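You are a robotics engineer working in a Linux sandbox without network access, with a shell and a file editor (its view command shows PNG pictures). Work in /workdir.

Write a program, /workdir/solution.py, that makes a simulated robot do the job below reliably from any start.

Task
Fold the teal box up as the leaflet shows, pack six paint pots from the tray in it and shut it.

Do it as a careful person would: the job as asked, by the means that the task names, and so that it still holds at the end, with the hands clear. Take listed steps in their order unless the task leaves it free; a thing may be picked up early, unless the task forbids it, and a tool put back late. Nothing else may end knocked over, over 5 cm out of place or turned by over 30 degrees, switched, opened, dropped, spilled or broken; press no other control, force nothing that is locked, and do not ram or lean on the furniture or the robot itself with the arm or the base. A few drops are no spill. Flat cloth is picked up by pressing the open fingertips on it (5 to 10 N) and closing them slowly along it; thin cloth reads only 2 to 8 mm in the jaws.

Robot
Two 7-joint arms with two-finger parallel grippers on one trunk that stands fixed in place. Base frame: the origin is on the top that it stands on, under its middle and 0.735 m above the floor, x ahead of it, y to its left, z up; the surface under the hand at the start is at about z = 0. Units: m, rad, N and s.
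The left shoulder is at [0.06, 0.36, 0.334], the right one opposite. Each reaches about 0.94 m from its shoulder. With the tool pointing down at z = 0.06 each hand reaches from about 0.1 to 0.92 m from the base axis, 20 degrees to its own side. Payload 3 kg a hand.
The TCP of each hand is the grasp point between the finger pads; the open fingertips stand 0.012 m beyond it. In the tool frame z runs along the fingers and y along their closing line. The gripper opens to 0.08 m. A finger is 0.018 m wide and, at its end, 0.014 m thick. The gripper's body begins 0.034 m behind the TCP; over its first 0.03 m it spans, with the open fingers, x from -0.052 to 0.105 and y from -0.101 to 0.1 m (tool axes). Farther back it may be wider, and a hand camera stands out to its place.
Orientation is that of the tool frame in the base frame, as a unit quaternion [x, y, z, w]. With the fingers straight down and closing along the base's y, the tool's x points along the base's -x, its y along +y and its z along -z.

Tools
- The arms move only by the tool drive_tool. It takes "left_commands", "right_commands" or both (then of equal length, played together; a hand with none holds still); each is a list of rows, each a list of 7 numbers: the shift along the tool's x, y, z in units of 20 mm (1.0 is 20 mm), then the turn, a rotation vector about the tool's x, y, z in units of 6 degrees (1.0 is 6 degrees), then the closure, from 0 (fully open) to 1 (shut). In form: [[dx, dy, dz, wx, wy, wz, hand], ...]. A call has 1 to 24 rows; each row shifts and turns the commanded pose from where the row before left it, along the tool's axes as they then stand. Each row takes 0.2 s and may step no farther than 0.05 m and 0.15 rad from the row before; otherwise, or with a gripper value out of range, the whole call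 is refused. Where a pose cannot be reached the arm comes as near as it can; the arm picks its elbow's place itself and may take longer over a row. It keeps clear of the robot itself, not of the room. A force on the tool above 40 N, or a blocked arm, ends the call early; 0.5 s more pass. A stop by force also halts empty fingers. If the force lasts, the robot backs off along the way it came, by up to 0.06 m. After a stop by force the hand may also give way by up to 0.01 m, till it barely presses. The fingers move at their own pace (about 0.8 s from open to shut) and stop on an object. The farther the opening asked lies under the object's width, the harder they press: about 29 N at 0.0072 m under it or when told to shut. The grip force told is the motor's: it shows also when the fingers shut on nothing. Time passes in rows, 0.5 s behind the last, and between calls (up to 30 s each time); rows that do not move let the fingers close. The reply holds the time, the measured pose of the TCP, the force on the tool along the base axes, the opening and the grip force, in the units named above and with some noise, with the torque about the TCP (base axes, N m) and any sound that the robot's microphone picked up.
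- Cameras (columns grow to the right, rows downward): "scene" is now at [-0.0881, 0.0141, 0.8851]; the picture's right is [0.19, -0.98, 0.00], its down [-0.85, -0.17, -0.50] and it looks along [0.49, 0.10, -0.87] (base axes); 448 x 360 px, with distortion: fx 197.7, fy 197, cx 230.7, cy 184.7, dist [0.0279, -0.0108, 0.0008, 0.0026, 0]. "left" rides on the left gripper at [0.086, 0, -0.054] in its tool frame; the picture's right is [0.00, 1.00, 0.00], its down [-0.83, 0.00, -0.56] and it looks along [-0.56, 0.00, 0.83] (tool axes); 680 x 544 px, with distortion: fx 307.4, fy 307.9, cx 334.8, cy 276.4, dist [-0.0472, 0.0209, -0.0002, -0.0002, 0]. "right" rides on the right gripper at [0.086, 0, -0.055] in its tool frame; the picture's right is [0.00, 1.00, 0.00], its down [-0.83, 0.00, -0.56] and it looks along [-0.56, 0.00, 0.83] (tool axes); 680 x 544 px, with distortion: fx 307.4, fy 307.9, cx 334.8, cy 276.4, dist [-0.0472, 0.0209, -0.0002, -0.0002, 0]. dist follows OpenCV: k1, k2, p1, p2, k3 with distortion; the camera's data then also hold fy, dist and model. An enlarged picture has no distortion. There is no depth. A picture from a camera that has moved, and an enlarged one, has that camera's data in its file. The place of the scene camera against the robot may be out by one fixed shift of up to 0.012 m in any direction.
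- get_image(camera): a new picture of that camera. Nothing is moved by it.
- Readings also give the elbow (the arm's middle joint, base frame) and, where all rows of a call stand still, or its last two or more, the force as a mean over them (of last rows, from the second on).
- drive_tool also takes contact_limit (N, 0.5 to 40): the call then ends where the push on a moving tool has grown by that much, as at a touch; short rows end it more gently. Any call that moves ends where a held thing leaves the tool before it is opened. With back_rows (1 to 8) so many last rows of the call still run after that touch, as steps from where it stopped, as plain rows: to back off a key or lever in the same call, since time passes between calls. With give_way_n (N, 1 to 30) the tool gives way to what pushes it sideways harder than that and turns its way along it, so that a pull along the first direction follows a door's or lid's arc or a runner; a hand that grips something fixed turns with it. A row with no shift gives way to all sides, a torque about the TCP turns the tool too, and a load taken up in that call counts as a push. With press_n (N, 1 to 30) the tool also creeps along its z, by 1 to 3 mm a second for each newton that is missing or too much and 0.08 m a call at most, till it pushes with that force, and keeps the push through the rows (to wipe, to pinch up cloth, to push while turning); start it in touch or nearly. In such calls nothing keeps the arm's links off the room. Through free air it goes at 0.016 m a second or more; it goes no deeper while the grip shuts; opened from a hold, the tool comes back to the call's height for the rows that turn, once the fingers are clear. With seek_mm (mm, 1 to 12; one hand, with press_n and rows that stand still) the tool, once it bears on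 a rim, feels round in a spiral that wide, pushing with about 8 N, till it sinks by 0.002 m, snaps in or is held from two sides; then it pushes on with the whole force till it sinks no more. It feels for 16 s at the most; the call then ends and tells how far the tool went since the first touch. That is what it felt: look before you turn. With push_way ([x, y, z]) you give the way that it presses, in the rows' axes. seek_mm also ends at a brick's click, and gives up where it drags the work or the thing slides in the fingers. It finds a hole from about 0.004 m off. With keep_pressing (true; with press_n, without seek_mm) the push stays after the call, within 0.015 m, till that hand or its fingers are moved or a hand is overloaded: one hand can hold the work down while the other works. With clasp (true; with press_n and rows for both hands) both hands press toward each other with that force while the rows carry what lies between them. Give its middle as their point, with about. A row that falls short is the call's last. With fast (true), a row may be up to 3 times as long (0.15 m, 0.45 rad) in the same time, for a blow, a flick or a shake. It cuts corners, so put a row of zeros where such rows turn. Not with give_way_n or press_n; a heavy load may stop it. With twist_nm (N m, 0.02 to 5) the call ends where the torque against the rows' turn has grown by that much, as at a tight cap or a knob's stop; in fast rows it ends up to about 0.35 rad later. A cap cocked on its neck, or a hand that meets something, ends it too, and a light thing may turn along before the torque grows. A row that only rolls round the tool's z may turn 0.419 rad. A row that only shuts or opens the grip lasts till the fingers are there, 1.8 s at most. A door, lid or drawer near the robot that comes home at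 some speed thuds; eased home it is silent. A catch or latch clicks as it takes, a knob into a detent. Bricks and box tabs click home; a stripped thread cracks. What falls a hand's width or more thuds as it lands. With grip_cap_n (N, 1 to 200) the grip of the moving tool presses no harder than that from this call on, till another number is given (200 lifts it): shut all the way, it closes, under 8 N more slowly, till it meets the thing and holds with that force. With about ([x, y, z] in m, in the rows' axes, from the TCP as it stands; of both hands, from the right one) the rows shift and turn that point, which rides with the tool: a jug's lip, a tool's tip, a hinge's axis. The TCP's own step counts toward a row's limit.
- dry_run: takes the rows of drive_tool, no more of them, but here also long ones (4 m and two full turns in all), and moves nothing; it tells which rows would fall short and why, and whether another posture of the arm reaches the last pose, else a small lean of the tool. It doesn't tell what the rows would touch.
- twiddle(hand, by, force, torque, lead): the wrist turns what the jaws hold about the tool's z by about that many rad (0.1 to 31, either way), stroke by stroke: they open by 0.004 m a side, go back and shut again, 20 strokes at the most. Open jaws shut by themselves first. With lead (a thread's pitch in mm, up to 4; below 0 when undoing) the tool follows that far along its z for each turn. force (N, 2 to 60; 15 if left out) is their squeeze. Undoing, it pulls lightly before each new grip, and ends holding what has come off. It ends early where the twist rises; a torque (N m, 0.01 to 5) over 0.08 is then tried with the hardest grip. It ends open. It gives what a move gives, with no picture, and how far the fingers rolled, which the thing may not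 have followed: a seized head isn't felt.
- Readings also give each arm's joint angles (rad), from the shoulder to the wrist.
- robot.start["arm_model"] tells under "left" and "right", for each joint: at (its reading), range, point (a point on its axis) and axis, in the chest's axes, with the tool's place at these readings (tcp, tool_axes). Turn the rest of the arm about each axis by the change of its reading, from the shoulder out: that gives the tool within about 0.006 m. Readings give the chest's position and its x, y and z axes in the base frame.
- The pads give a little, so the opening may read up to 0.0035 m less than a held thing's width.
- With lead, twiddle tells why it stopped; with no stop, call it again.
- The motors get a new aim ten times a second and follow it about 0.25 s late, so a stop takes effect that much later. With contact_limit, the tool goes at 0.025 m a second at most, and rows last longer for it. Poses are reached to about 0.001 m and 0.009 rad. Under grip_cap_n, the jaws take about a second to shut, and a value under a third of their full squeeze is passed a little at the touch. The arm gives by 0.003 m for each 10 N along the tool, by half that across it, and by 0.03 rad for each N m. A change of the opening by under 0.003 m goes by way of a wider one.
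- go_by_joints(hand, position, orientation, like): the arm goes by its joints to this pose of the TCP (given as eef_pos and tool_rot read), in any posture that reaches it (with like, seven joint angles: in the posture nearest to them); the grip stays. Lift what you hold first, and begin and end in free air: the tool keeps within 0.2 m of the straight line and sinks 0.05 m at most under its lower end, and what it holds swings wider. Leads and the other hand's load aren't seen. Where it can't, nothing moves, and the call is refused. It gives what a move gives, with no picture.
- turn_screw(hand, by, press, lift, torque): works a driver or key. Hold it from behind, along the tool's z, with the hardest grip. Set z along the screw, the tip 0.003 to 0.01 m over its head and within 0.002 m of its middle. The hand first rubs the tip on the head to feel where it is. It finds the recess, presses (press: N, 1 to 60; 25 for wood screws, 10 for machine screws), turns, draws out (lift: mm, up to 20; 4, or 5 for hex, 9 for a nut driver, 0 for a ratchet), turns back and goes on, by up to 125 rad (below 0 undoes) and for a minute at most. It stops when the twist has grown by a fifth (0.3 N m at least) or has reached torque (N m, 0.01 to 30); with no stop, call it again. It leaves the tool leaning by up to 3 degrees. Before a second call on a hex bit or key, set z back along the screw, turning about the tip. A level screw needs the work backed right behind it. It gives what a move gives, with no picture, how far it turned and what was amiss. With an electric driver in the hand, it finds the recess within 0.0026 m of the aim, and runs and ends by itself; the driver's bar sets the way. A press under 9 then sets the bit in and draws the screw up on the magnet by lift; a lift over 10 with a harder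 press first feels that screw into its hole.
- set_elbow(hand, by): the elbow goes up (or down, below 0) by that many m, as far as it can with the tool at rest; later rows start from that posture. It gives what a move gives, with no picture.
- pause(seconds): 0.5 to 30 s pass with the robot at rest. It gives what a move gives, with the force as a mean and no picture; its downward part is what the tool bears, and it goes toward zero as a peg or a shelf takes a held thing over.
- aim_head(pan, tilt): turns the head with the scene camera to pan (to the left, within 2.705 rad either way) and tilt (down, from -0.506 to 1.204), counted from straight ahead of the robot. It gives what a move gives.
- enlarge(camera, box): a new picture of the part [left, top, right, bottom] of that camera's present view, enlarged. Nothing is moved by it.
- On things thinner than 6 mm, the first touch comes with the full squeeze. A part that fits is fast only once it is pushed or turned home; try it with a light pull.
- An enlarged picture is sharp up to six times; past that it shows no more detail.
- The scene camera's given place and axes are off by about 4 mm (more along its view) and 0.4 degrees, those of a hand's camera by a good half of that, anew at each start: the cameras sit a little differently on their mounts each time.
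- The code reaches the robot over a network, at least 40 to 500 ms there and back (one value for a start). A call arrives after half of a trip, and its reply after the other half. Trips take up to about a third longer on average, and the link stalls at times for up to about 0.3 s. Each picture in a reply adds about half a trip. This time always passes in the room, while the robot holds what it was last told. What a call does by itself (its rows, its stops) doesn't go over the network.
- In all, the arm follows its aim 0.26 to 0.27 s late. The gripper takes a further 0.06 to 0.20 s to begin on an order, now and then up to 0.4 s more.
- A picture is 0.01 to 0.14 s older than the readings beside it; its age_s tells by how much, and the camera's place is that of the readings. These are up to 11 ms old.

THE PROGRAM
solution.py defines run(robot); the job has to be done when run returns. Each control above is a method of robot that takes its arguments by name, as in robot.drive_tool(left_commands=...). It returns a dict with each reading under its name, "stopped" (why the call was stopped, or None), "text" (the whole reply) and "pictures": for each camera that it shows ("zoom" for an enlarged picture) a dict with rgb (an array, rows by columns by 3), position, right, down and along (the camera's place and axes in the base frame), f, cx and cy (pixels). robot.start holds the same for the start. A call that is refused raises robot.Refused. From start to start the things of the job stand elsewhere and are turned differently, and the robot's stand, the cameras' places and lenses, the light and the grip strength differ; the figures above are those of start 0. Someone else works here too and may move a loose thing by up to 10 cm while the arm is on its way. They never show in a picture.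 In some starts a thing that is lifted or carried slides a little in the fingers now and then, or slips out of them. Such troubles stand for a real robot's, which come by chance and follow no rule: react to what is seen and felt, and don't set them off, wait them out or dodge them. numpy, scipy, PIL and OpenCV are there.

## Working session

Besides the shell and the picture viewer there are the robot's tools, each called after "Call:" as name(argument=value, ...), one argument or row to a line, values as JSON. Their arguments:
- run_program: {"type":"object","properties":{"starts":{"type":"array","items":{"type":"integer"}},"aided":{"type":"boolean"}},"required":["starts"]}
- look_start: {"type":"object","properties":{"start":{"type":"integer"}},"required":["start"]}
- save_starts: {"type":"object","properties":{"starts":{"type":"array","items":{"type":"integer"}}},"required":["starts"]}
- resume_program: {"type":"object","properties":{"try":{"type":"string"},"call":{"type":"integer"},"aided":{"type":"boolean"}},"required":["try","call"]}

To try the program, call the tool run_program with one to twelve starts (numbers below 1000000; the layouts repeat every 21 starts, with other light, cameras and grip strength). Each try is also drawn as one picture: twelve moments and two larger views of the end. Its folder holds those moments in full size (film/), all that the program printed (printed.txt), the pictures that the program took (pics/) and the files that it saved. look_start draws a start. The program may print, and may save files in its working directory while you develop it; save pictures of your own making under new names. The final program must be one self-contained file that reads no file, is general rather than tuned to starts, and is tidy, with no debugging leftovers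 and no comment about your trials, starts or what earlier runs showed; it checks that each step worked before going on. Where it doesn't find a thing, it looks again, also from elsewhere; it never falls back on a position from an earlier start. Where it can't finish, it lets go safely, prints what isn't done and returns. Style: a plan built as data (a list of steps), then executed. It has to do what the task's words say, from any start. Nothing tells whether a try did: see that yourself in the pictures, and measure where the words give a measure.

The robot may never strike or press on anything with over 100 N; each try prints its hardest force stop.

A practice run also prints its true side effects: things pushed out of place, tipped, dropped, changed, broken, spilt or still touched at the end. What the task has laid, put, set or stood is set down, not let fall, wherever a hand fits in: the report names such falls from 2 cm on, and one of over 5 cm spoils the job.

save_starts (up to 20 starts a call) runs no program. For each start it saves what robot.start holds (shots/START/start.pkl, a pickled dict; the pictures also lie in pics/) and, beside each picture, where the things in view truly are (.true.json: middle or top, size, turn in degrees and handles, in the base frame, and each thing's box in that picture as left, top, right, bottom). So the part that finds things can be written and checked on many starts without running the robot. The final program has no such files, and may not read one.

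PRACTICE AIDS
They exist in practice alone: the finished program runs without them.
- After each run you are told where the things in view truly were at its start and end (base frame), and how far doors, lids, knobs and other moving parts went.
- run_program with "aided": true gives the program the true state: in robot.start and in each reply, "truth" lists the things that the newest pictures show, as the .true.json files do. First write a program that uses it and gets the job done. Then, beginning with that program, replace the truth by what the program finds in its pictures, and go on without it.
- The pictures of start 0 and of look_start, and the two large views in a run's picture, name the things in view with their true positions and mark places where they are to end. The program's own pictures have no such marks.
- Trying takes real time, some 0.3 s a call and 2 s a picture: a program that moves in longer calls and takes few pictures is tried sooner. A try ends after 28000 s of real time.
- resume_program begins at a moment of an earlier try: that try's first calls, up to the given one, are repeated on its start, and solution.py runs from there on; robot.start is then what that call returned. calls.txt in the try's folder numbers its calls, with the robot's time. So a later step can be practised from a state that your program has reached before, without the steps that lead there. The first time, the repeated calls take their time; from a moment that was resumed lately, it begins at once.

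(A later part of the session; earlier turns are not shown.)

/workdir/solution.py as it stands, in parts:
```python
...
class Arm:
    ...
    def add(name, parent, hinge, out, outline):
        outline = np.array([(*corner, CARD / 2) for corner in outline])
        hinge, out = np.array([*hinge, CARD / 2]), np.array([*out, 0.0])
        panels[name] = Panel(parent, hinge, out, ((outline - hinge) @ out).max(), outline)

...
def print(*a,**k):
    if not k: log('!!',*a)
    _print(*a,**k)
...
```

```bash
cd /workdir; cat src/10_util.py src/50_rig.py; cat src/*.py > solution.py; python3 -m pyflakes solution.py 2>&1 | head; cat dev/full.py; cat dev/harness.py
```

```text
"""Fold the teal mailer box, pack the six paint pots in it and shut it.

One hand holds the card down while the other folds it. The job is the list PLAN at the end of this file.
Each step offers many ways of doing it, a planner picks one that both arms can reach, and the result is
checked before the next step begins. Lengths in the box's or the tool's own frame are mm, all others m.
"""
import itertools
import re
from collections import namedtuple

import cv2
import numpy as np
from scipy import linalg, ndimage, optimize, spatial
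from scipy.sparse import csgraph
from scipy.spatial.transform import Rotation

MM = 0.001
X, Y, UP = np.eye(3)
HANDS = ("left", "right")
OTHER = {"left": "right", "right": "left"}


class Failed(Exception):
    """A step did not have the result it should have."""


def unit(v):
    v = np.asarray(v, float)
    return v / np.linalg.norm(v, axis=-1, keepdims=True)


def length(v):
    return np.sqrt(np.einsum("...i,...i", v, v))


def turn(axis, degrees):
    """Rotation matrix about a unit axis; a stack of them for an array of angles."""
    K = np.array([[0, -axis[2], axis[1]], [axis[2], 0, -axis[0]], [-axis[1], axis[0], 0]])
    angle = np.radians(np.asarray(degrees, float))[..., None, None]
    return np.eye(3) + np.sin(angle) * K + (1 - np.cos(angle)) * (K @ K)


def heading(degrees):
    return turn(UP, degrees) @ X


def bearing(v):
    return np.degrees(np.arctan2(v[1], v[0]))


def wrap(degrees):
    return (degrees + 180) % 360 - 180


def pointing_down(closing, lean=(0, 0, 0)):
    """Tool axes with the closing line on the given bearing and the wrist leaning by a vector of degrees."""
    y = heading(closing)
    tilt = Rotation.from_rotvec(np.cross(UP, lean), degrees=True).as_matrix()
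    return tilt @ np.column_stack([np.cross(y, -UP), y, -UP])


def block_distance(points, low, high):
    """Signed distance from points to an axis-parallel block."""
    out = np.maximum(low - points, points - high)
    return length(np.maximum(out, 0)) + np.minimum(np.maximum(np.maximum(out[..., 0], out[..., 1]), out[..., 2]), 0)


# ---------------------------------------------------------------- driving the robot

MOST_ROWS = 24


class Rig:
    """Turns tool poses into the robot's rows, and keeps track of what each hand was last told."""

    def __init__(self, robot):
        self.robot, self.now, self.heard = robot, robot.start, ""
        self.aim = {hand: self.pose(hand) for hand in HANDS}
        self.gap = {hand: min(self.opening(hand), WIDE_OPEN) for hand in HANDS}

    def pose(self, hand):
        return np.array(self.now[hand + "_eef_pos"]), Rotation.from_quat(self.now[hand + "_tool_rot"]).as_matrix()

    def joints(self, hand):
        return np.array(self.now[hand + "_joint angles"])

    def force(self, hand):
        return np.array(self.now.get(hand + "_mean force", self.now[hand + "_force"]))

    def opening(self, hand):
        return self.now[hand + "_opening"] / MM

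    def squeezes(self, hand):
        return self.opening(hand) > max(self.gap[hand], 0.5) + 1 and self.now[hand + "_grip_force"] > 5

    def take(self, reply, may_stop=False):
        self.now = reply
        self.heard += str(reply.get("heard", ""))
        if reply["stopped"]:
            self.aim = {hand: self.pose(hand) for hand in HANDS}
            if not may_stop:
                raise Failed(reply["stopped"])

    def row(self, hand, shift=(0, 0, 0), rotation=(0, 0, 0)):
        closure = np.clip(1 - self.gap[hand] / WIDE_OPEN, 0, 1)
        return [float(v) for v in (*np.divide(shift, 0.02), *np.degrees(rotation) / 6, closure)]

    def send(self, hand, rows, may_stop=False, **options):
        for i in range(0, len(rows), MOST_ROWS):
            self.take(self.robot.drive_tool(**{hand + "_commands": rows[i:i + MOST_ROWS]}, **options),
                      may_stop or "contact_limit" in options)
            if self.now["stopped"]:
                return
        if "press_n" in options:
            self.aim[hand] = self.pose(hand)
        self.check_aim(hand)

    def rows(self, hand, start, way, count):
        """So many equal rows from one pose to another."""
        (p, R), rotation = start[:2], Rotation.from_matrix(start[1].T @ way.R).as_rotvec() / count
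        return [self.row(hand, (way.p - p) / count @ R @ Rotation.from_rotvec(rotation * i).as_matrix(), rotation)
                for i in range(count)]

    def drive(self, hand, ways, rest=0, **options):
        rows = []
        for way in ways:
            p, R = self.aim[hand]
            self.aim[hand], self.gap[hand] = (way.p, way.R), way.gap
            steps = length(way.p - p) / (0.2 * way.speed), Rotation.from_matrix(R.T @ way.R).magnitude() / 0.12
            rows += self.rows(hand, (p, R), way, int(np.ceil(max(*steps, 0.5))))
        try:
            self.send(hand, rows + [self.row(hand)] * rest, **options)
        except Failed as stop:
            if not any(self.gap[each] and f"({each} hand): the held thing left" in str(stop) for each in HANDS):
                raise                       # only out of jaws that are ajar is card meant to slide
            passed = np.argmin([length(way.p - self.aim[hand][0]) for way in ways])
            self.drive(hand, ways[passed + 1:] or ways[-1:], rest, **options)

    def reaches(self, plans):
        """Whether the robot agrees that each hand gets through its ways, one hand after the other."""
        rows, parts = {hand + "_commands": [] for hand in plans}, min(MOST_ROWS // sum(map(len, plans.values())), 3)
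        for hand, ways in plans.items():
            own = [row for start, way in zip([self.aim[hand]] + ways, ways) for row in self.rows(hand, start, way, parts)]
            for each in plans:
                rows[each + "_commands"] += own if each == hand else [self.row(each)] * len(own)
        misses = re.findall(r"short by ([\d.]+) m and ([\d.]+) rad", self.robot.dry_run(**rows)["text"])
        return all(float(metres) < 0.002 and float(radians) < 0.04 for metres, radians in misses)

    def shift(self, hand, by, speed=0.12, **options):
        p, R = self.aim[hand]
        self.drive(hand, [Way(p + by, R, self.gap[hand], speed, None)], **options)

    def lift(self, hand, to):
        """Go straight up to a height from a pose in which the arm may be bent by its own push."""
        p, R = self.aim[hand]
        count = int(np.ceil((to - p[2]) / 0.024))
        if count > 0:
            self.take(self.robot.drive_tool(**{hand + "_commands": [self.row(hand, (to - p[2]) / count * UP @ R)] * count}))
            self.aim[hand] = self.pose(hand)

    def grip(self, hand, gap, **options):
        self.gap[hand] = gap
        self.send(hand, [self.row(hand)], **options)

    def downward(self, hand):
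        return [float(v) for v in -UP @ self.aim[hand][1]]

    def press(self, hand, newtons):
        for may_stop in (True, True, False):
            self.send(hand, [self.row(hand)] * 3, may_stop, press_n=newtons, push_way=self.downward(hand), keep_pressing=True)
            if not self.now["stopped"]:
                return

    def bear(self, hand, gaps, newtons, shift=np.zeros(3), count=12):
        """Keep a hard push on while the jaws go from one gap to another and the tool shifts. A stop only ends this one push."""
        options = {"press_n": newtons, "keep_pressing": True} if newtons else {}
        rows = []
        for self.gap[hand] in np.linspace(*gaps, count):
            rows.append(self.row(hand, shift @ self.aim[hand][1] / count))
        self.take(self.robot.drive_tool(**{hand + "_commands": rows}, **options), may_stop=True)
        self.aim[hand] = self.pose(hand)

    def swing(self, hand, arm, q):
        """Go to a posture by the joints; False if the robot will not."""
        (p,), (R,) = arm.tool_pose(q[None])
        try:
            self.take(self.robot.go_by_joints(hand=hand, position=p.tolist(), like=q.tolist(),
                                              orientation=Rotation.from_matrix(R).as_quat().tolist()))
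        except self.robot.Refused:
            return False
        self.aim[hand] = p, R
        self.check_aim(hand)
        return True

    def check_aim(self, hand):
        if length(self.pose(hand)[0] - self.aim[hand][0]) > 0.014:
            self.aim[hand] = self.pose(hand)
            raise Failed(f"the {hand} hand fell short of its aim")
python3.13: No module named pyflakes
def main(j):
    j.steps(0)


# ---- dev harness
import pickle,os,time,traceback
np.set_printoptions(suppress=True,precision=3,linewidth=200)
MOM=False; _LOG=None; T0=time.time()
def log(*a):
    global _LOG
    if _LOG is None: _LOG=open('log.txt','w')
    print(*a,file=_LOG,flush=True)
SHORT={n:''.join(w[0] for w in n.split()).upper() for n in PANELS}; SHORT.update({'lid':'LID','lid flap':'FLAP'})
class Spy:
    def __init__(s,robot,start): s.r=robot; s.start=start; s.Refused=robot.Refused; s.n=N0; s.job=None
    def __getattr__(s,name):
        def call(**kw):
            s.n+=1; j=s.job
            try: r=getattr(s.r,name)(**kw)
            except s.Refused as e:
                pickle.dump((s.n,name,kw,str(e)),open('rec.pkl','ab')); log(s.n,'REFUSED',name,e); s.n-=1; raise
            pickle.dump((s.n,name,kw,{k:v for k,v in r.items() if k!='pictures'}),open('rec.pkl','ab'))
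            if 'truth' in r and j: j.eat(r['truth'])
            if r.get('pictures') and j: j.npics+=1
            if name=='dry_run' and 'short' in r['text']: log('   DRY',r['text'][:200])
            if name in('drive_tool','go_by_joints') and j and j.box:
                h=kw.get('hand') or ('left' if 'left_commands' in kw else 'right'); B=j.box.axes
                f=lambda h:np.round(np.array(r.get(h+'_mean force',r[h+'_force']))@B,1)
                ex=[l for l in r['text'].split('\n') if not l.startswith(('time','left_','right_','chest','head','left joints','right joints','stops so'))]
                if name=='go_by_joints': log('%d t%.0f %s swing dq=%.2f'%(s.n,r['time'],h[0],abs(np.array(r[h+'_joint angles'])-kw['like']).max()),*ex)
                else: log('%d t%.0f %s'%(s.n,r['time'],h[0]),np.round(j.box.local(np.array(r[h+'_eef_pos'])),1),'F',f(h),'M',np.round(np.array(r.get(h+'_mean moment',r[h+'_moment']))@B,2) if MOM else '','o%.1f'%(r[h+'_opening']*1000),'h%.0f'%f(OTHER[h])[2],*ex)
            return r
        return call
class TruthJob(Job):
    true=None; step=-1; npics=0; tpots=[]
    def __init__(s,robot):
        st=dict(robot.start)
        if 'arm_model' not in st: st['arm_model']=MODEL
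        if 'left_eef_pos' not in st: st.update(robot.pause(seconds=0.5))
        global STATE,N0
        if STATES: _,N0,STATE=min(STATES,key=lambda x:abs(x[0]-st['time']))
        s.spy=Spy(robot,st); super().__init__(s.spy); s.spy.job=s; s.shown={}
        if STATE:
            s.box=Box(*STATE['place'],STATE['folds']); s.room.leaflet=np.array(STATE['leaflet']); s.room.tray=np.array(STATE['tray']); s.room.pots=[np.array(p) for p in STATE['pots']]
            if 'mounts' in STATE: s.eyes.mounts=np.array(STATE['mounts']); s.eyes.knowledge=np.array(STATE['knowledge'])
            s.overview=s.view('scene')
        find=s.eyes.find_box
        def find_box(box,views,spread,changed=()):
            pickle.dump(dict(call=s.spy.n,step=s.step,place=box.place,folds=box.folds,views=[v.rec for v in views],spread=spread,changed=changed,mounts=s.eyes.mounts,knowledge=s.eyes.knowledge,true=s.true and (s.true.place,dict(s.true.folds))),open('looks.pkl','ab'))
            return find(box,views,spread,changed)
        s.eyes.find_box=find_box
    def eat(s,T):
        T=T or []; got=False
        for t in T:
            if t['name']=='teal box': s.true=Box(*t['centre'][:2],t['yaw'],s.true.folds if s.true else {}); s.tilt=t['tilt']; got=True
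            if t['name']=='paint pot':
                p=np.r_[t['centre'][:2],t['foot_top_z'][1]]; s.tpots=[q for q in s.tpots if length(q-p)>0.03]+[p]
                if t['tilt']>5: log('POT TILT %s %s'%(t['centre'],t['tilt']))
        for t in T:
            if s.true and t['name'][9:] in PANELS and 'now' in t: s.true.folds[t['name'][9:]]=t['now']
        if got:
            F=s.true.frames(); A=[np.zeros(3)]; B=[s.true.origin]; p0=s.true.place
            for n,t in {t['name'][9:]:t for t in T if 'pivot' in t and t['name'][9:] in PANELS}.items():
                h=PANELS[n].hinge*((109.25/84,1,1) if 'ear' in n else 1); a=F[n][0]@h+F[n][1]
                if length((s.true.world(a)-t['pivot'])[:2])<0.004: A.append(a); B.append(t['pivot'])
            s.true=s.true.moved(optimize.least_squares(lambda p:np.r_[(Box(*p).world(A)-B)[:,:2].ravel()/MM,p[2]-p0[2]],p0,x_scale=[MM,MM,1]).x)
    def view(s,camera,around=None):
        v=super().view(camera,around); v.rec=(camera,s.npics-1,{h:s.rig.joints(h) for h in HANDS},{h:s.rig.opening(h) for h in HANDS}); return v
    def believe(s,fit,*folds):
        ok=super().believe(fit,*folds); g=fit.sighting; b=g.box; t=s.true; out=[]
        for n in FOLDS:
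            a=b.folds[n]; e=a-t.folds.get(n,0) if t else 0
            if abs(a-s.shown.get(n,0))>3 or abs(e)>6 or n in folds: out.append('%s=%.0f'%(SHORT[n],a)+('(%+.0f)'%e if abs(e)>2 else '')); s.shown[n]=a
        log('    V%d'%s.spy.n,'' if ok else 'UNSURE','a%.2f n%d d%.1f'%(g.agreement,len(g.met),fit.doubt/MM),np.round(b.place*(1000,1000,1)),'e%s'%np.round([*t.local(b.origin)[:2],wrap(b.place[2]-t.place[2])],1) if t else '',*out,'tilt%d'%s.tilt if t and s.tilt else '')
        return ok
    def see_pots(s,views,believed):
        ok=super().see_pots(views,believed)
        log('    pots',ok,np.round(s.box.local(np.array(s.room.pots).reshape(-1,3))[:,:2]).astype(int).tolist(),np.round([min(length((p-q)[:2]) for q in s.tpots)/MM for p in s.room.pots],1) if s.tpots else '')
        return ok
    def begin(s,*options):
        for o in options:
            w=o.path.legs[:2][-1][0]; R=w.R
            log('  opt %s c%.2f p%s cam%.0f lean%s gap%d'%(o.hand[0],o.cost,np.round(w.p[:2]),bearing(R[:,0]),np.round(np.degrees(-R[:2,2])),w.gap))
        ok=super().begin(*options)
        if not ok: log('  NOBEGIN')
        return ok
    def better_place(s,*a):
        log('  BETTER?'); p=super().better_place(*a); log('  BETTER',p); return p
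    def mark(s,tag):
        log('==',tag,'call',s.spy.n,'real %.0f cpu %.0f'%(time.time()-T0,time.process_time()))
        with open('states.txt','a') as f: print(repr((s.spy.n,dict(place=s.box.place.tolist(),folds={k:float(v) for k,v in s.box.folds.items()},leaflet=s.room.leaflet.tolist(),tray=s.room.tray.tolist(),pots=[p.tolist() for p in s.room.pots],mounts=s.eyes.mounts.tolist(),knowledge=s.eyes.knowledge.tolist()))),file=f)
    def steps(s,a,b=None):
        for s.step,st in list(enumerate(PLAN))[a:b]:
            if not s.attempt(st): log('GAVE UP'); s.attempt(Step('let go','withdraw')); return
            s.mark('%d %s'%(s.step,st.title))
    def park(s): s.let_go(); assert s.travel([(h,s.planner.parked[h],0) for h in HANDS])
_print=print
def print(*a,**k):
    if not k: log('!!',*a)
    _print(*a,**k)
def run(robot):
    try: main(TruthJob(robot))
    except Exception: log(traceback.format_exc()[-500:])
```

```bash
cd /workdir; cat > dev/unused.py <<'E'
import ast,re,collections
s=open('/workdir/solution.py').read(); t=ast.parse(s)
names=collections.Counter(re.findall(r'[A-Za-z_]\w*',s))
defs=set()
for n in ast.walk(t):
    if isinstance(n,(ast.FunctionDef,ast.ClassDef)): defs.add(n.name)
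    if isinstance(n,ast.Name) and isinstance(n.ctx,ast.Store): defs.add(n.id)
    if isinstance(n,ast.Attribute) and isinstance(n.ctx,ast.Store): defs.add(n.attr)
    if isinstance(n,ast.arg): defs.add(n.arg)
    if isinstance(n,ast.alias): defs.add((n.asname or n.name))
print('used once:',[d for d in defs if names[d]<2])
import builtins
used={n.id for n in ast.walk(t) if isinstance(n,ast.Name) and isinstance(n.ctx,ast.Load)}
print('undefined:',[u for u in used if u not in defs and not hasattr(builtins,u)])
print('long lines',[i+1 for i,l in enumerate(s.split('\n')) if len(l)>130])
E
python3 dev/unused.py; cat dev/x.py; timeout 500 python3 dev/mock.py dev/x.py 18 091_start60 602 2>&1 | tail -15; cat src/*.py > solution.py
```

```text
used once: ['FINGER_WIDTH']
undefined: ['trouble', 'stop']
long lines [420, 446, 520, 553, 609, 673, 894, 910, 937, 1039, 1053, 1073, 1166, 1426]
def main(j):
    j.steps(18,21); j.steps(27)
    j.box.folds.update({'back wall':-1,'lid':11}); j.steps(20,21)
    j.box.folds.update({'back wall':36,'lid':35,'lid flap':58}); j.steps(27)
    j.box.folds.update({'back wall':86,'lid':81,'lid flap':92}); j.steps(27)
== 18 crease the left back ear t=27 calls 13 cpu 5 [ 0.37   0.12  -2.758]
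   BETTER [ 0.335  0.129 -1.384]
 l c0.00 p[ 27. -73.] cam-180 lean[-0. -0.] gap0 
   carry r c0.03 p[-64. -73.] cam-90 lean[-0. -0.] gap0  l c0.32 p[84. 58.] cam90 lean[-0. -0.] gap78 
== 19 crease the right back ear t=65 calls 32 cpu 12 [ 0.335  0.129 -1.384]
 r c0.22 p[-61. -73.] cam-0 lean[-15.  -0.] gap0  l c0.55 p[ 80. 218.] cam90 lean[-0. 29.] gap0 
== 20 raise the back wall t=92 calls 46 cpu 15 [ 0.335  0.129 -1.384]
 r c1.40 p[-89. -65.] cam43 lean[-32. -33.] gap0  l c1.38 p[ 42. 235.] cam-8 lean[10. 43.] gap80 
== 27 shut the lid and see that it stays so with the hands away t=143 calls 70 cpu 19 [ 0.335  0.129 -1.384]
 r c0.22 p[-61. -73.] cam-0 lean[-15.  -0.] gap0  l c0.56 p[ 80. 213.] cam90 lean[-0. 23.] gap0 
== 20 raise the back wall t=172 calls 84 cpu 22 [ 0.335  0.129 -1.384]
 r c1.63 p[-88. -67.] cam-152 lean[-30. -36.] gap0  l c0.64 p[ 42. 134.] cam-6 lean[10. 35.] gap80 
== 27 shut the lid and see that it stays so with the hands away t=222 calls 109 cpu 26 [ 0.335  0.129 -1.384]
 r c0.05 p[ -0. -57.] cam180 lean[ -0. -10.] gap56 
== 27 shut the lid and see that it stays so with the hands away t=237 calls 115 cpu 27 [ 0.335  0.129 -1.384]
```

```bash
cd /workdir; grep -n FINGER_WIDTH src/*; cp solution.py my/solution_093.py
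```

```text
src/20_arm.py:5:TIP, FINGER_WIDTH, FINGER_THICKNESS, WIDE_OPEN = 12.3, 18, 14, 80
```

Call:
run_program(
  starts=[20,89,90,91,92,93,94,95,96,97,98,99],
)

```text
start 20: the program ran to its end; ended at 1014 s after 652 calls; force stops 6, the hardest at 40 N; side effects: none; picture: runs/093_start20/film.png
truly, at the start (base frame, m): teal box middle [0.103, 0.177, 0.002], turned -127.0 degrees; paint pot middle [0.158, -0.181, 0.018], turned -108.0 degrees; teal box inside top [0.104, 0.176, 0.003], turned -127.0 degrees; paint pot middle [0.228, -0.181, 0.018], turned -80.0 degrees; paint pot middle [0.088, -0.113, 0.018], turned -110.0 degrees; paint pot middle [0.158, -0.113, 0.018], turned -82.0 degrees; paint pot middle [0.088, -0.181, 0.018], turned -96.0 degrees; paint pot middle [0.228, -0.113, 0.018], turned -94.0 degrees; box leaflet middle [0.558, 0.111, 0.133], turned -105.0 degrees; folded blue t-shirt middle [0.276, -0.517, 0.031], turned -89.0 degrees; teal box left lid wing middle [0.324, 0.132, 0.002], turned to 0.0 degrees (shut 90.0, open 0.0); folded green t-shirt middle [0.279, -0.513, 0.01], turned -91.0 degrees; teal box lid flap middle [0.335, -0.001, 0.002], turned to 0.0 degrees (shut 90.0, open 0.0)
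truly, at the end (base frame, m): teal box middle [0.341, 0.203, 0.002], turned -6.0 degrees; paint pot middle [0.158, -0.181, 0.018], turned -108.0 degrees; teal box inside top [0.341, 0.205, 0.003], turned -6.0 degrees; paint pot middle [0.228, -0.181, 0.018], turned -80.0 degrees; paint pot middle [0.088, -0.113, 0.018], turned -110.0 degrees; paint pot middle [0.158, -0.113, 0.018], turned -82.0 degrees; paint pot middle [0.088, -0.181, 0.018], turned -96.0 degrees; paint pot middle [0.228, -0.113, 0.018], turned -94.0 degrees; folded blue t-shirt middle [0.276, -0.517, 0.031], turned -89.0 degrees; teal box lid flap middle [0.371, 0.493, 0.002], turned to 0.3 degrees (shut 90.0, open 0.0); folded green t-shirt middle [0.279, -0.513, 0.01], turned -91.0 degrees; teal box lid middle [0.362, 0.401, 0.002], turned to -0.1 degrees (shut 90.0, open 0.0); teal box left lid wing middle [0.263, 0.415, 0.002], turned to 0.4 degrees (shut 90.0, open 0.0); teal box right lid wing middle [0.46, 0.394, 0.002], turned to 0.2 degrees (shut 90.0, open 0.0); teal box left back ear middle [0.284, 0.292, 0.034], turned to 71.9 degrees (shut 90.0, open 0.0); teal box right back ear middle [0.415, 0.277, 0.034], turned to 73.0 degrees (shut 90.0, open 0.0)
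truly, parts that move: teal box left lid wing turns from 90 (shut) to 0 (open) degrees: 0 at the start, 0 to 0.6 on the way, 0.4 at the end; teal box lid flap turns from 90 (shut) to 0 (open) degrees: 0 at the start, 0 to 0.3 on the way, 0.3 at the end; teal box left side turns from 90 (shut) to 0 (open) degrees: -0 at the start, -0 to 136.3 on the way, 72.6 at the end; teal box left back ear turns from 90 (shut) to 0 (open) degrees: 0 at the start, -3.5 to 141.8 on the way, 71.9 at the end; teal box left front ear turns from 90 (shut) to 0 (open) degrees: -0 at the start, -3.5 to 142.7 on the way, 72.3 at the end; teal box lid turns from 90 (shut) to 0 (open) degrees: 0 at the start, -0.2 to 1.4 on the way, -0.1 at the end; teal box back wall turns from 90 (shut) to 0 (open) degrees: -0 at the start, -1 to 0.6 on the way, 0.1 at the end; teal box right back ear turns from 90 (shut) to 0 (open) degrees: 0 at the start, -2.9 to 143.3 on the way, 73 at the end
Trying to raise the front wall: the front wall stands at only -1 degrees
Trying to raise the front wall: the front wall stands at only -0 degrees
Trying to raise the front wall: the front wall stands at only 0 degrees
Trying to raise the front wall: the front wall stands at only -0 degrees
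Trying to raise the front wall: the front wall stands at only -0 degrees
Trying to raise the front wall: the front wall stands at only -1 degrees
Trying to raise the front wall: the front wall stands at only -0 degrees
Not done: raise the front wall; roll the inner wall over the ears and click its tabs in; bring the lid within reach; fold up the right wing; fold up the left wing; fold up the flap; bring the box between the arms; crease the left back ear; crease the right back ear; raise the back wall; pack pot 1; pack pot 2; pack pot 3; pack pot 4; pack pot 5; pack pot 6; shut the lid and see that it stays so with the hands away

start 89: the program ran to its end; ended at 940 s after 590 calls; force stops 1, the hardest at 40 N; side effects: none; picture: runs/093_start89/film.png
truly, at the start (base frame, m): teal box middle [0.141, 0.18, 0.002], turned -93.0 degrees; paint pot middle [0.105, -0.131, 0.018], turned -108.0 degrees; teal box inside top [0.143, 0.18, 0.003], turned -93.0 degrees; paint pot middle [0.255, -0.093, 0.018], turned -106.0 degrees; paint pot middle [0.173, -0.145, 0.018], turned -120.0 degrees; paint pot middle [0.242, -0.159, 0.018], turned -92.0 degrees; paint pot middle [0.118, -0.065, 0.018], turned -122.0 degrees; paint pot middle [0.187, -0.079, 0.018], turned -94.0 degrees; box leaflet middle [0.565, 0.191, 0.133], turned -77.0 degrees; teal box lid flap middle [0.432, 0.163, 0.002], turned to 0.0 degrees (shut 90.0, open 0.0); teal box lid middle [0.34, 0.168, 0.002], turned to 0.0 degrees (shut 90.0, open 0.0); teal box left lid wing middle [0.349, 0.267, 0.002], turned to 0.0 degrees (shut 90.0, open 0.0); teal box right lid wing middle [0.337, 0.069, 0.002], turned to 0.0 degrees (shut 90.0, open 0.0); teal box back wall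 middle [0.243, 0.174, 0.002], turned to -0.0 degrees (shut 90.0, open 0.0)
truly, at the end (base frame, m): teal box middle [0.341, 0.132, 0.002], turned 25.0 degrees; paint pot middle [0.105, -0.131, 0.018], turned -108.0 degrees; teal box inside top [0.34, 0.134, 0.003], turned 25.0 degrees; paint pot middle [0.255, -0.093, 0.018], turned -106.0 degrees; paint pot middle [0.173, -0.145, 0.018], turned -120.0 degrees; paint pot middle [0.242, -0.159, 0.018], turned -92.0 degrees; paint pot middle [0.118, -0.065, 0.018], turned -122.0 degrees; paint pot middle [0.187, -0.079, 0.018], turned -94.0 degrees; folded blue t-shirt middle [0.275, -0.517, 0.031], turned -89.0 degrees; folded green t-shirt middle [0.278, -0.513, 0.01], turned -91.0 degrees; teal box right lid wing middle [0.346, 0.358, 0.002], turned to 0.3 degrees (shut 90.0, open 0.0); teal box lid flap middle [0.218, 0.397, 0.002], turned to 0.1 degrees (shut 90.0, open 0.0); teal box lid middle [0.257, 0.313, 0.002], turned to -0.1 degrees (shut 90.0, open 0.0); teal box right back ear middle [0.366, 0.234, 0.034], turned to 72.3 degrees (shut 90.0, open 0.0); teal box back wall middle [0.298, 0.225, 0.002], turned to 0.1 degrees (shut 90.0, open 0.0); teal box left lid wing middle [0.166, 0.275, 0.002], turned to 0.1 degrees (shut 90.0, open 0.0)
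truly, parts that move: teal box lid flap turns from 90 (shut) to 0 (open) degrees: 0 at the start, 0 to 0.2 on the way, 0.1 at the end; teal box lid turns from 90 (shut) to 0 (open) degrees: 0 at the start, -0.1 to 1.8 on the way, -0.1 at the end; teal box left lid wing turns from 90 (shut) to 0 (open) degrees: 0 at the start, 0 to 0.2 on the way, 0.1 at the end; teal box right lid wing turns from 90 (shut) to 0 (open) degrees: 0 at the start, 0 to 0.3 on the way, 0.3 at the end; teal box back wall turns from 90 (shut) to 0 (open) degrees: -0 at the start, -0.8 to 0.2 on the way, 0.1 at the end; teal box left back ear turns from 90 (shut) to 0 (open) degrees: 0 at the start, -0.7 to 142.5 on the way, 72.5 at the end; teal box left side turns from 90 (shut) to 0 (open) degrees: -0 at the start, -0 to 138.1 on the way, 73.9 at the end; teal box right back ear turns from 90 (shut) to 0 (open) degrees: 0 at the start, -3.6 to 141.2 on the way, 72.3 at the end
Trying to raise the front wall: the front wall stands at only -0 degrees
Trying to raise the front wall: the front wall stands at only -0 degrees
Trying to raise the front wall: the front wall stands at only -1 degrees
Trying to raise the front wall: the front wall stands at only -0 degrees
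Trying to raise the front wall: the front wall stands at only -1 degrees
Trying to raise the front wall: the front wall stands at only -0 degrees
Trying to raise the front wall: the front wall stands at only 0 degrees
Not done: raise the front wall; roll the inner wall over the ears and click its tabs in; bring the lid within reach; fold up the right wing; fold up the left wing; fold up the flap; bring the box between the arms; crease the left back ear; crease the right back ear; raise the back wall; pack pot 1; pack pot 2; pack pot 3; pack pot 4; pack pot 5; pack pot 6; shut the lid and see that it stays so with the hands away

start 90: the program ran to its end; ended at 753 s after 515 calls; force stops 1, the hardest at 40 N; side effects: none; picture: runs/093_start90/film.png
truly, at the start (base frame, m): teal box middle [0.17, 0.205, 0.002], turned -100.0 degrees; paint pot middle [0.117, -0.133, 0.018], turned -64.0 degrees; teal box inside top [0.172, 0.205, 0.003], turned -100.0 degrees; paint pot middle [0.205, -0.175, 0.018], turned -62.0 degrees; paint pot middle [0.183, -0.11, 0.018], turned -76.0 degrees; paint pot middle [0.072, -0.219, 0.018], turned -78.0 degrees; paint pot middle [0.139, -0.197, 0.018], turned -90.0 degrees; paint pot middle [0.051, -0.155, 0.018], turned -92.0 degrees; box leaflet middle [0.603, 0.105, 0.133], turned -89.0 degrees; teal box lid flap middle [0.457, 0.155, 0.002], turned to 0.0 degrees (shut 90.0, open 0.0); folded blue t-shirt middle [0.325, -0.467, 0.031], turned -89.0 degrees; folded green t-shirt middle [0.328, -0.463, 0.01], turned -91.0 degrees; teal box right lid wing middle [0.353, 0.073, 0.002], turned to 0.0 degrees (shut 90.0, open 0.0); teal box lid middle [0.366, 0.171, 0.002], turned to 0.0 degrees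 (shut 90.0, open 0.0); teal box left lid wing middle [0.386, 0.268, 0.002], turned to 0.0 degrees (shut 90.0, open 0.0); teal box right back ear middle [0.252, 0.079, 0.002], turned to 0.0 degrees (shut 90.0, open 0.0)
truly, at the end (base frame, m): teal box middle [0.356, 0.2, 0.002], turned -3.0 degrees; paint pot middle [0.117, -0.133, 0.018], turned -64.0 degrees; teal box inside top [0.356, 0.202, 0.003], turned -3.0 degrees; paint pot middle [0.205, -0.175, 0.018], turned -62.0 degrees; paint pot middle [0.183, -0.11, 0.018], turned -76.0 degrees; paint pot middle [0.072, -0.219, 0.018], turned -78.0 degrees; paint pot middle [0.139, -0.197, 0.018], turned -90.0 degrees; paint pot middle [0.051, -0.155, 0.018], turned -92.0 degrees; folded blue t-shirt middle [0.325, -0.467, 0.031], turned -89.0 degrees; folded green t-shirt middle [0.328, -0.463, 0.01], turned -91.0 degrees; teal box lid flap middle [0.368, 0.492, 0.002], turned to 0.2 degrees (shut 90.0, open 0.0); teal box lid middle [0.364, 0.399, 0.002], turned to -0.1 degrees (shut 90.0, open 0.0); teal box left lid wing middle [0.266, 0.407, 0.002], turned to 0.1 degrees (shut 90.0, open 0.0); teal box right lid wing middle [0.463, 0.398, 0.002], turned to 0.2 degrees (shut 90.0, open 0.0); teal box left back ear middle [0.293, 0.285, 0.034], turned to 72.6 degrees (shut 90.0, open 0.0); teal box right back ear middle [0.425, 0.279, 0.034], turned to 72.4 degrees (shut 90.0, open 0.0)
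truly, parts that move: teal box lid flap turns from 90 (shut) to 0 (open) degrees: 0 at the start, 0 to 0.3 on the way, 0.2 at the end; teal box right lid wing turns from 90 (shut) to 0 (open) degrees: 0 at the start, 0 to 0.3 on the way, 0.2 at the end; teal box lid turns from 90 (shut) to 0 (open) degrees: 0 at the start, -0.2 to 0.7 on the way, -0.1 at the end; teal box left lid wing turns from 90 (shut) to 0 (open) degrees: 0 at the start, 0 to 0.1 on the way, 0.1 at the end; teal box right back ear turns from 90 (shut) to 0 (open) degrees: 0 at the start, -2.8 to 142.4 on the way, 72.4 at the end; teal box left back ear turns from 90 (shut) to 0 (open) degrees: 0 at the start, -1.2 to 142.9 on the way, 72.6 at the end; teal box left side turns from 90 (shut) to 0 (open) degrees: -0 at the start, -0 to 135.6 on the way, 72.1 at the end; teal box back wall turns from 90 (shut) to 0 (open) degrees: -0 at the start, -0.3 to 0.2 on the way, 0.1 at the end
Trying to raise the front wall: the front wall stands at only -0 degrees
Trying to raise the front wall: the front wall stands at only -0 degrees
Trying to raise the front wall: the front wall stands at only -0 degrees
Trying to raise the front wall: the front wall stands at only -0 degrees
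Trying to raise the front wall: the front wall stands at only -0 degrees
Trying to raise the front wall: the front wall stands at only -1 degrees
Trying to raise the front wall: the front wall stands at only -0 degrees
Not done: raise the front wall; roll the inner wall over the ears and click its tabs in; bring the lid within reach; fold up the right wing; fold up the left wing; fold up the flap; bring the box between the arms; crease the left back ear; crease the right back ear; raise the back wall; pack pot 1; pack pot 2; pack pot 3; pack pot 4; pack pot 5; pack pot 6; shut the lid and see that it stays so with the hands away

start 91: the program ran to its end; ended at 964 s after 535 calls; force stops 0; side effects: none; picture: runs/093_start91/film.png
truly, at the start (base frame, m): teal box middle [0.135, 0.17, 0.002], turned -85.0 degrees; paint pot middle [0.18, -0.121, 0.018], turned 102.0 degrees; teal box inside top [0.136, 0.17, 0.003], turned -85.0 degrees; paint pot middle [0.12, -0.156, 0.018], turned 130.0 degrees; paint pot middle [0.275, -0.144, 0.018], turned 100.0 degrees; paint pot middle [0.154, -0.215, 0.018], turned 116.0 degrees; paint pot middle [0.24, -0.085, 0.018], turned 114.0 degrees; paint pot middle [0.214, -0.179, 0.018], turned 128.0 degrees; box leaflet middle [0.594, 0.032, 0.133], turned -92.0 degrees; folded blue t-shirt middle [0.326, -0.467, 0.031], turned -89.0 degrees; folded green t-shirt middle [0.328, -0.463, 0.01], turned -91.0 degrees; teal box right lid wing middle [0.345, 0.089, 0.002], turned to 0.0 degrees (shut 90.0, open 0.0); teal box lid flap middle [0.425, 0.196, 0.002], turned to 0.0 degrees (shut 90.0, open 0.0); teal box lid middle [0.333, 0.188, 0.002], turned to 0.0 degrees (shut 90.0, open 0.0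); teal box right back ear middle [0.246, 0.07, 0.002], turned to 0.0 degrees (shut 90.0, open 0.0)
truly, at the end (base frame, m): teal box middle [0.356, 0.196, 0.002], turned -2.0 degrees; paint pot middle [0.18, -0.121, 0.018], turned 102.0 degrees; teal box inside top [0.356, 0.198, 0.003], turned -2.0 degrees; paint pot middle [0.12, -0.156, 0.018], turned 130.0 degrees; paint pot middle [0.275, -0.144, 0.018], turned 100.0 degrees; paint pot middle [0.154, -0.215, 0.018], turned 116.0 degrees; paint pot middle [0.24, -0.085, 0.018], turned 114.0 degrees; paint pot middle [0.214, -0.179, 0.018], turned 128.0 degrees; folded blue t-shirt middle [0.326, -0.467, 0.031], turned -89.0 degrees; folded green t-shirt middle [0.328, -0.463, 0.01], turned -91.0 degrees; teal box lid flap middle [0.365, 0.488, 0.002], turned to 0.3 degrees (shut 90.0, open 0.0); teal box lid middle [0.362, 0.396, 0.002], turned to -0.1 degrees (shut 90.0, open 0.0); teal box left lid wing middle [0.263, 0.402, 0.002], turned to 0.1 degrees (shut 90.0, open 0.0); teal box right lid wing middle [0.461, 0.396, 0.002], turned to 0.3 degrees (shut 90.0, open 0.0); teal box left back ear middle [0.294, 0.28, 0.033], turned to 73.0 degrees (shut 90.0, open 0.0); teal box right back ear middle [0.423, 0.276, 0.033], turned to 73.4 degrees (shut 90.0, open 0.0)
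truly, parts that move: teal box right lid wing turns from 90 (shut) to 0 (open) degrees: 0 at the start, 0 to 0.3 on the way, 0.3 at the end; teal box lid flap turns from 90 (shut) to 0 (open) degrees: 0 at the start, 0 to 0.3 on the way, 0.3 at the end; teal box lid turns from 90 (shut) to 0 (open) degrees: 0 at the start, -0.2 to 1.3 on the way, -0.1 at the end; teal box right back ear turns from 90 (shut) to 0 (open) degrees: 0 at the start, -4.5 to 143 on the way, 73.4 at the end; teal box left lid wing turns from 90 (shut) to 0 (open) degrees: 0 at the start, 0 to 0.1 on the way, 0.1 at the end; teal box left back ear turns from 90 (shut) to 0 (open) degrees: 0 at the start, -0.9 to 141.4 on the way, 73 at the end; teal box left side turns from 90 (shut) to 0 (open) degrees: -0 at the start, -0 to 137 on the way, 74.3 at the end; teal box back wall turns from 90 (shut) to 0 (open) degrees: -0 at the start, -1.1 to 0.2 on the way, 0.1 at the end
Trying to raise the front wall: the front wall stands at only 0 degrees
Trying to raise the front wall: the front wall stands at only 0 degrees
Trying to raise the front wall: the front wall stands at only 1 degrees
Trying to raise the front wall: the front wall stands at only 0 degrees
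Trying to raise the front wall: the front wall stands at only 0 degrees
Trying to raise the front wall: the front wall stands at only -0 degrees
Trying to raise the front wall: the front wall stands at only 0 degrees
Not done: raise the front wall; roll the inner wall over the ears and click its tabs in; bring the lid within reach; fold up the right wing; fold up the left wing; fold up the flap; bring the box between the arms; crease the left back ear; crease the right back ear; raise the back wall; pack pot 1; pack pot 2; pack pot 3; pack pot 4; pack pot 5; pack pot 6; shut the lid and see that it stays so with the hands away

start 92: the program ran to its end; ended at 951 s after 546 calls; force stops 5, the hardest at 49 N; side effects: none; picture: runs/093_start92/film.png
truly, at the start (base frame, m): teal box middle [0.187, 0.181, 0.002], turned -119.0 degrees; paint pot middle [0.272, -0.084, 0.018], turned -82.0 degrees; teal box inside top [0.189, 0.181, 0.003], turned -119.0 degrees; paint pot middle [0.149, -0.18, 0.018], turned -84.0 degrees; paint pot middle [0.217, -0.165, 0.018], turned -96.0 degrees; paint pot middle [0.286, -0.151, 0.018], turned -68.0 degrees; paint pot middle [0.135, -0.113, 0.018], turned -98.0 degrees; paint pot middle [0.203, -0.099, 0.018], turned -70.0 degrees; box leaflet middle [0.633, 0.175, 0.133], turned -99.0 degrees; folded blue t-shirt middle [0.326, -0.467, 0.031], turned -89.0 degrees; folded green t-shirt middle [0.328, -0.463, 0.01], turned -91.0 degrees; teal box left lid wing middle [0.412, 0.17, 0.002], turned to 0.0 degrees (shut 90.0, open 0.0); teal box lid flap middle [0.442, 0.04, 0.002], turned to 0.0 degrees (shut 90.0, open 0.0); teal box lid middle [0.361, 0.085, 0.002], turned to 0.0 degrees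 (shut 90.0, open 0.0); teal box left back ear middle [0.329, 0.228, 0.002], turned to 0.0 degrees (shut 90.0, open 0.0); tray middle [0.21, -0.132, 0.005], turned -78.0 degrees
truly, at the end (base frame, m): teal box middle [0.342, 0.195, 0.002], turned -3.0 degrees; paint pot middle [0.272, -0.084, 0.018], turned -82.0 degrees; teal box inside top [0.342, 0.196, 0.003], turned -3.0 degrees; paint pot middle [0.149, -0.18, 0.018], turned -84.0 degrees; paint pot middle [0.217, -0.165, 0.018], turned -96.0 degrees; paint pot middle [0.286, -0.151, 0.018], turned -68.0 degrees; paint pot middle [0.135, -0.113, 0.018], turned -98.0 degrees; paint pot middle [0.203, -0.099, 0.018], turned -70.0 degrees; folded blue t-shirt middle [0.326, -0.467, 0.031], turned -89.0 degrees; folded green t-shirt middle [0.328, -0.463, 0.01], turned -91.0 degrees; teal box lid flap middle [0.356, 0.486, 0.002], turned to 0.3 degrees (shut 90.0, open 0.0); teal box lid middle [0.352, 0.394, 0.002], turned to -0.0 degrees (shut 90.0, open 0.0); teal box right lid wing middle [0.451, 0.392, 0.002], turned to 0.4 degrees (shut 90.0, open 0.0); teal box left lid wing middle [0.253, 0.402, 0.002], turned to 0.4 degrees (shut 90.0, open 0.0); teal box right back ear middle [0.411, 0.273, 0.034], turned to 72.6 degrees (shut 90.0, open 0.0); teal box left back ear middle [0.281, 0.279, 0.034], turned to 73.1 degrees (shut 90.0, open 0.0)
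truly, parts that move: teal box left lid wing turns from 90 (shut) to 0 (open) degrees: 0 at the start, 0 to 0.5 on the way, 0.4 at the end; teal box lid flap turns from 90 (shut) to 0 (open) degrees: 0 at the start, 0 to 0.3 on the way, 0.3 at the end; teal box lid turns from 90 (shut) to 0 (open) degrees: 0 at the start, -0.2 to 0.6 on the way, -0 at the end; teal box left back ear turns from 90 (shut) to 0 (open) degrees: 0 at the start, -0.9 to 142.7 on the way, 73.1 at the end; teal box back wall turns from 90 (shut) to 0 (open) degrees: -0 at the start, -0.5 to 0.2 on the way, 0 at the end; teal box left side turns from 90 (shut) to 0 (open) degrees: -0 at the start, -0 to 137.1 on the way, 74.1 at the end; teal box left front ear turns from 90 (shut) to 0 (open) degrees: -0 at the start, -5 to 142.7 on the way, 72.5 at the end; teal box right lid wing turns from 90 (shut) to 0 (open) degrees: 0 at the start, 0 to 0.5 on the way, 0.4 at the end
Trying to raise the front wall: the front wall stands at only -0 degrees
Trying to raise the front wall: the front wall stands at only -1 degrees
Trying to raise the front wall: the front wall stands at only -0 degrees
Trying to raise the front wall: the front wall stands at only -0 degrees
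Trying to raise the front wall: the front wall stands at only -0 degrees
Trying to raise the front wall: stopped in row 3 (left hand): the force on the tool passed its limit at 48 N (the readings are from after the stop); the commanded pose is now the measured one
Trying to raise the front wall: the front wall stands at only -0 degrees
Not done: raise the front wall; roll the inner wall over the ears and click its tabs in; bring the lid within reach; fold up the right wing; fold up the left wing; fold up the flap; bring the box between the arms; crease the left back ear; crease the right back ear; raise the back wall; pack pot 1; pack pot 2; pack pot 3; pack pot 4; pack pot 5; pack pot 6; shut the lid and see that it stays so with the hands away

start 93: the program ran to its end; ended at 730 s after 514 calls; force stops 0; side effects: none; picture: runs/093_start93/film.png
truly, at the start (base frame, m): teal box middle [0.116, 0.189, 0.002], turned -60.0 degrees; paint pot middle [0.263, -0.19, 0.018], turned 65.0 degrees; teal box inside top [0.117, 0.19, 0.003], turned -60.0 degrees; paint pot middle [0.199, -0.116, 0.018], turned 67.0 degrees; paint pot middle [0.269, -0.123, 0.018], turned 79.0 degrees; paint pot middle [0.129, -0.11, 0.018], turned 95.0 degrees; paint pot middle [0.193, -0.184, 0.018], turned 93.0 degrees; paint pot middle [0.123, -0.177, 0.018], turned 81.0 degrees; folded blue t-shirt middle [0.326, -0.467, 0.031], turned -89.0 degrees; folded green t-shirt middle [0.328, -0.463, 0.01], turned -91.0 degrees; box leaflet middle [0.642, 0.19, 0.133], turned -98.0 degrees
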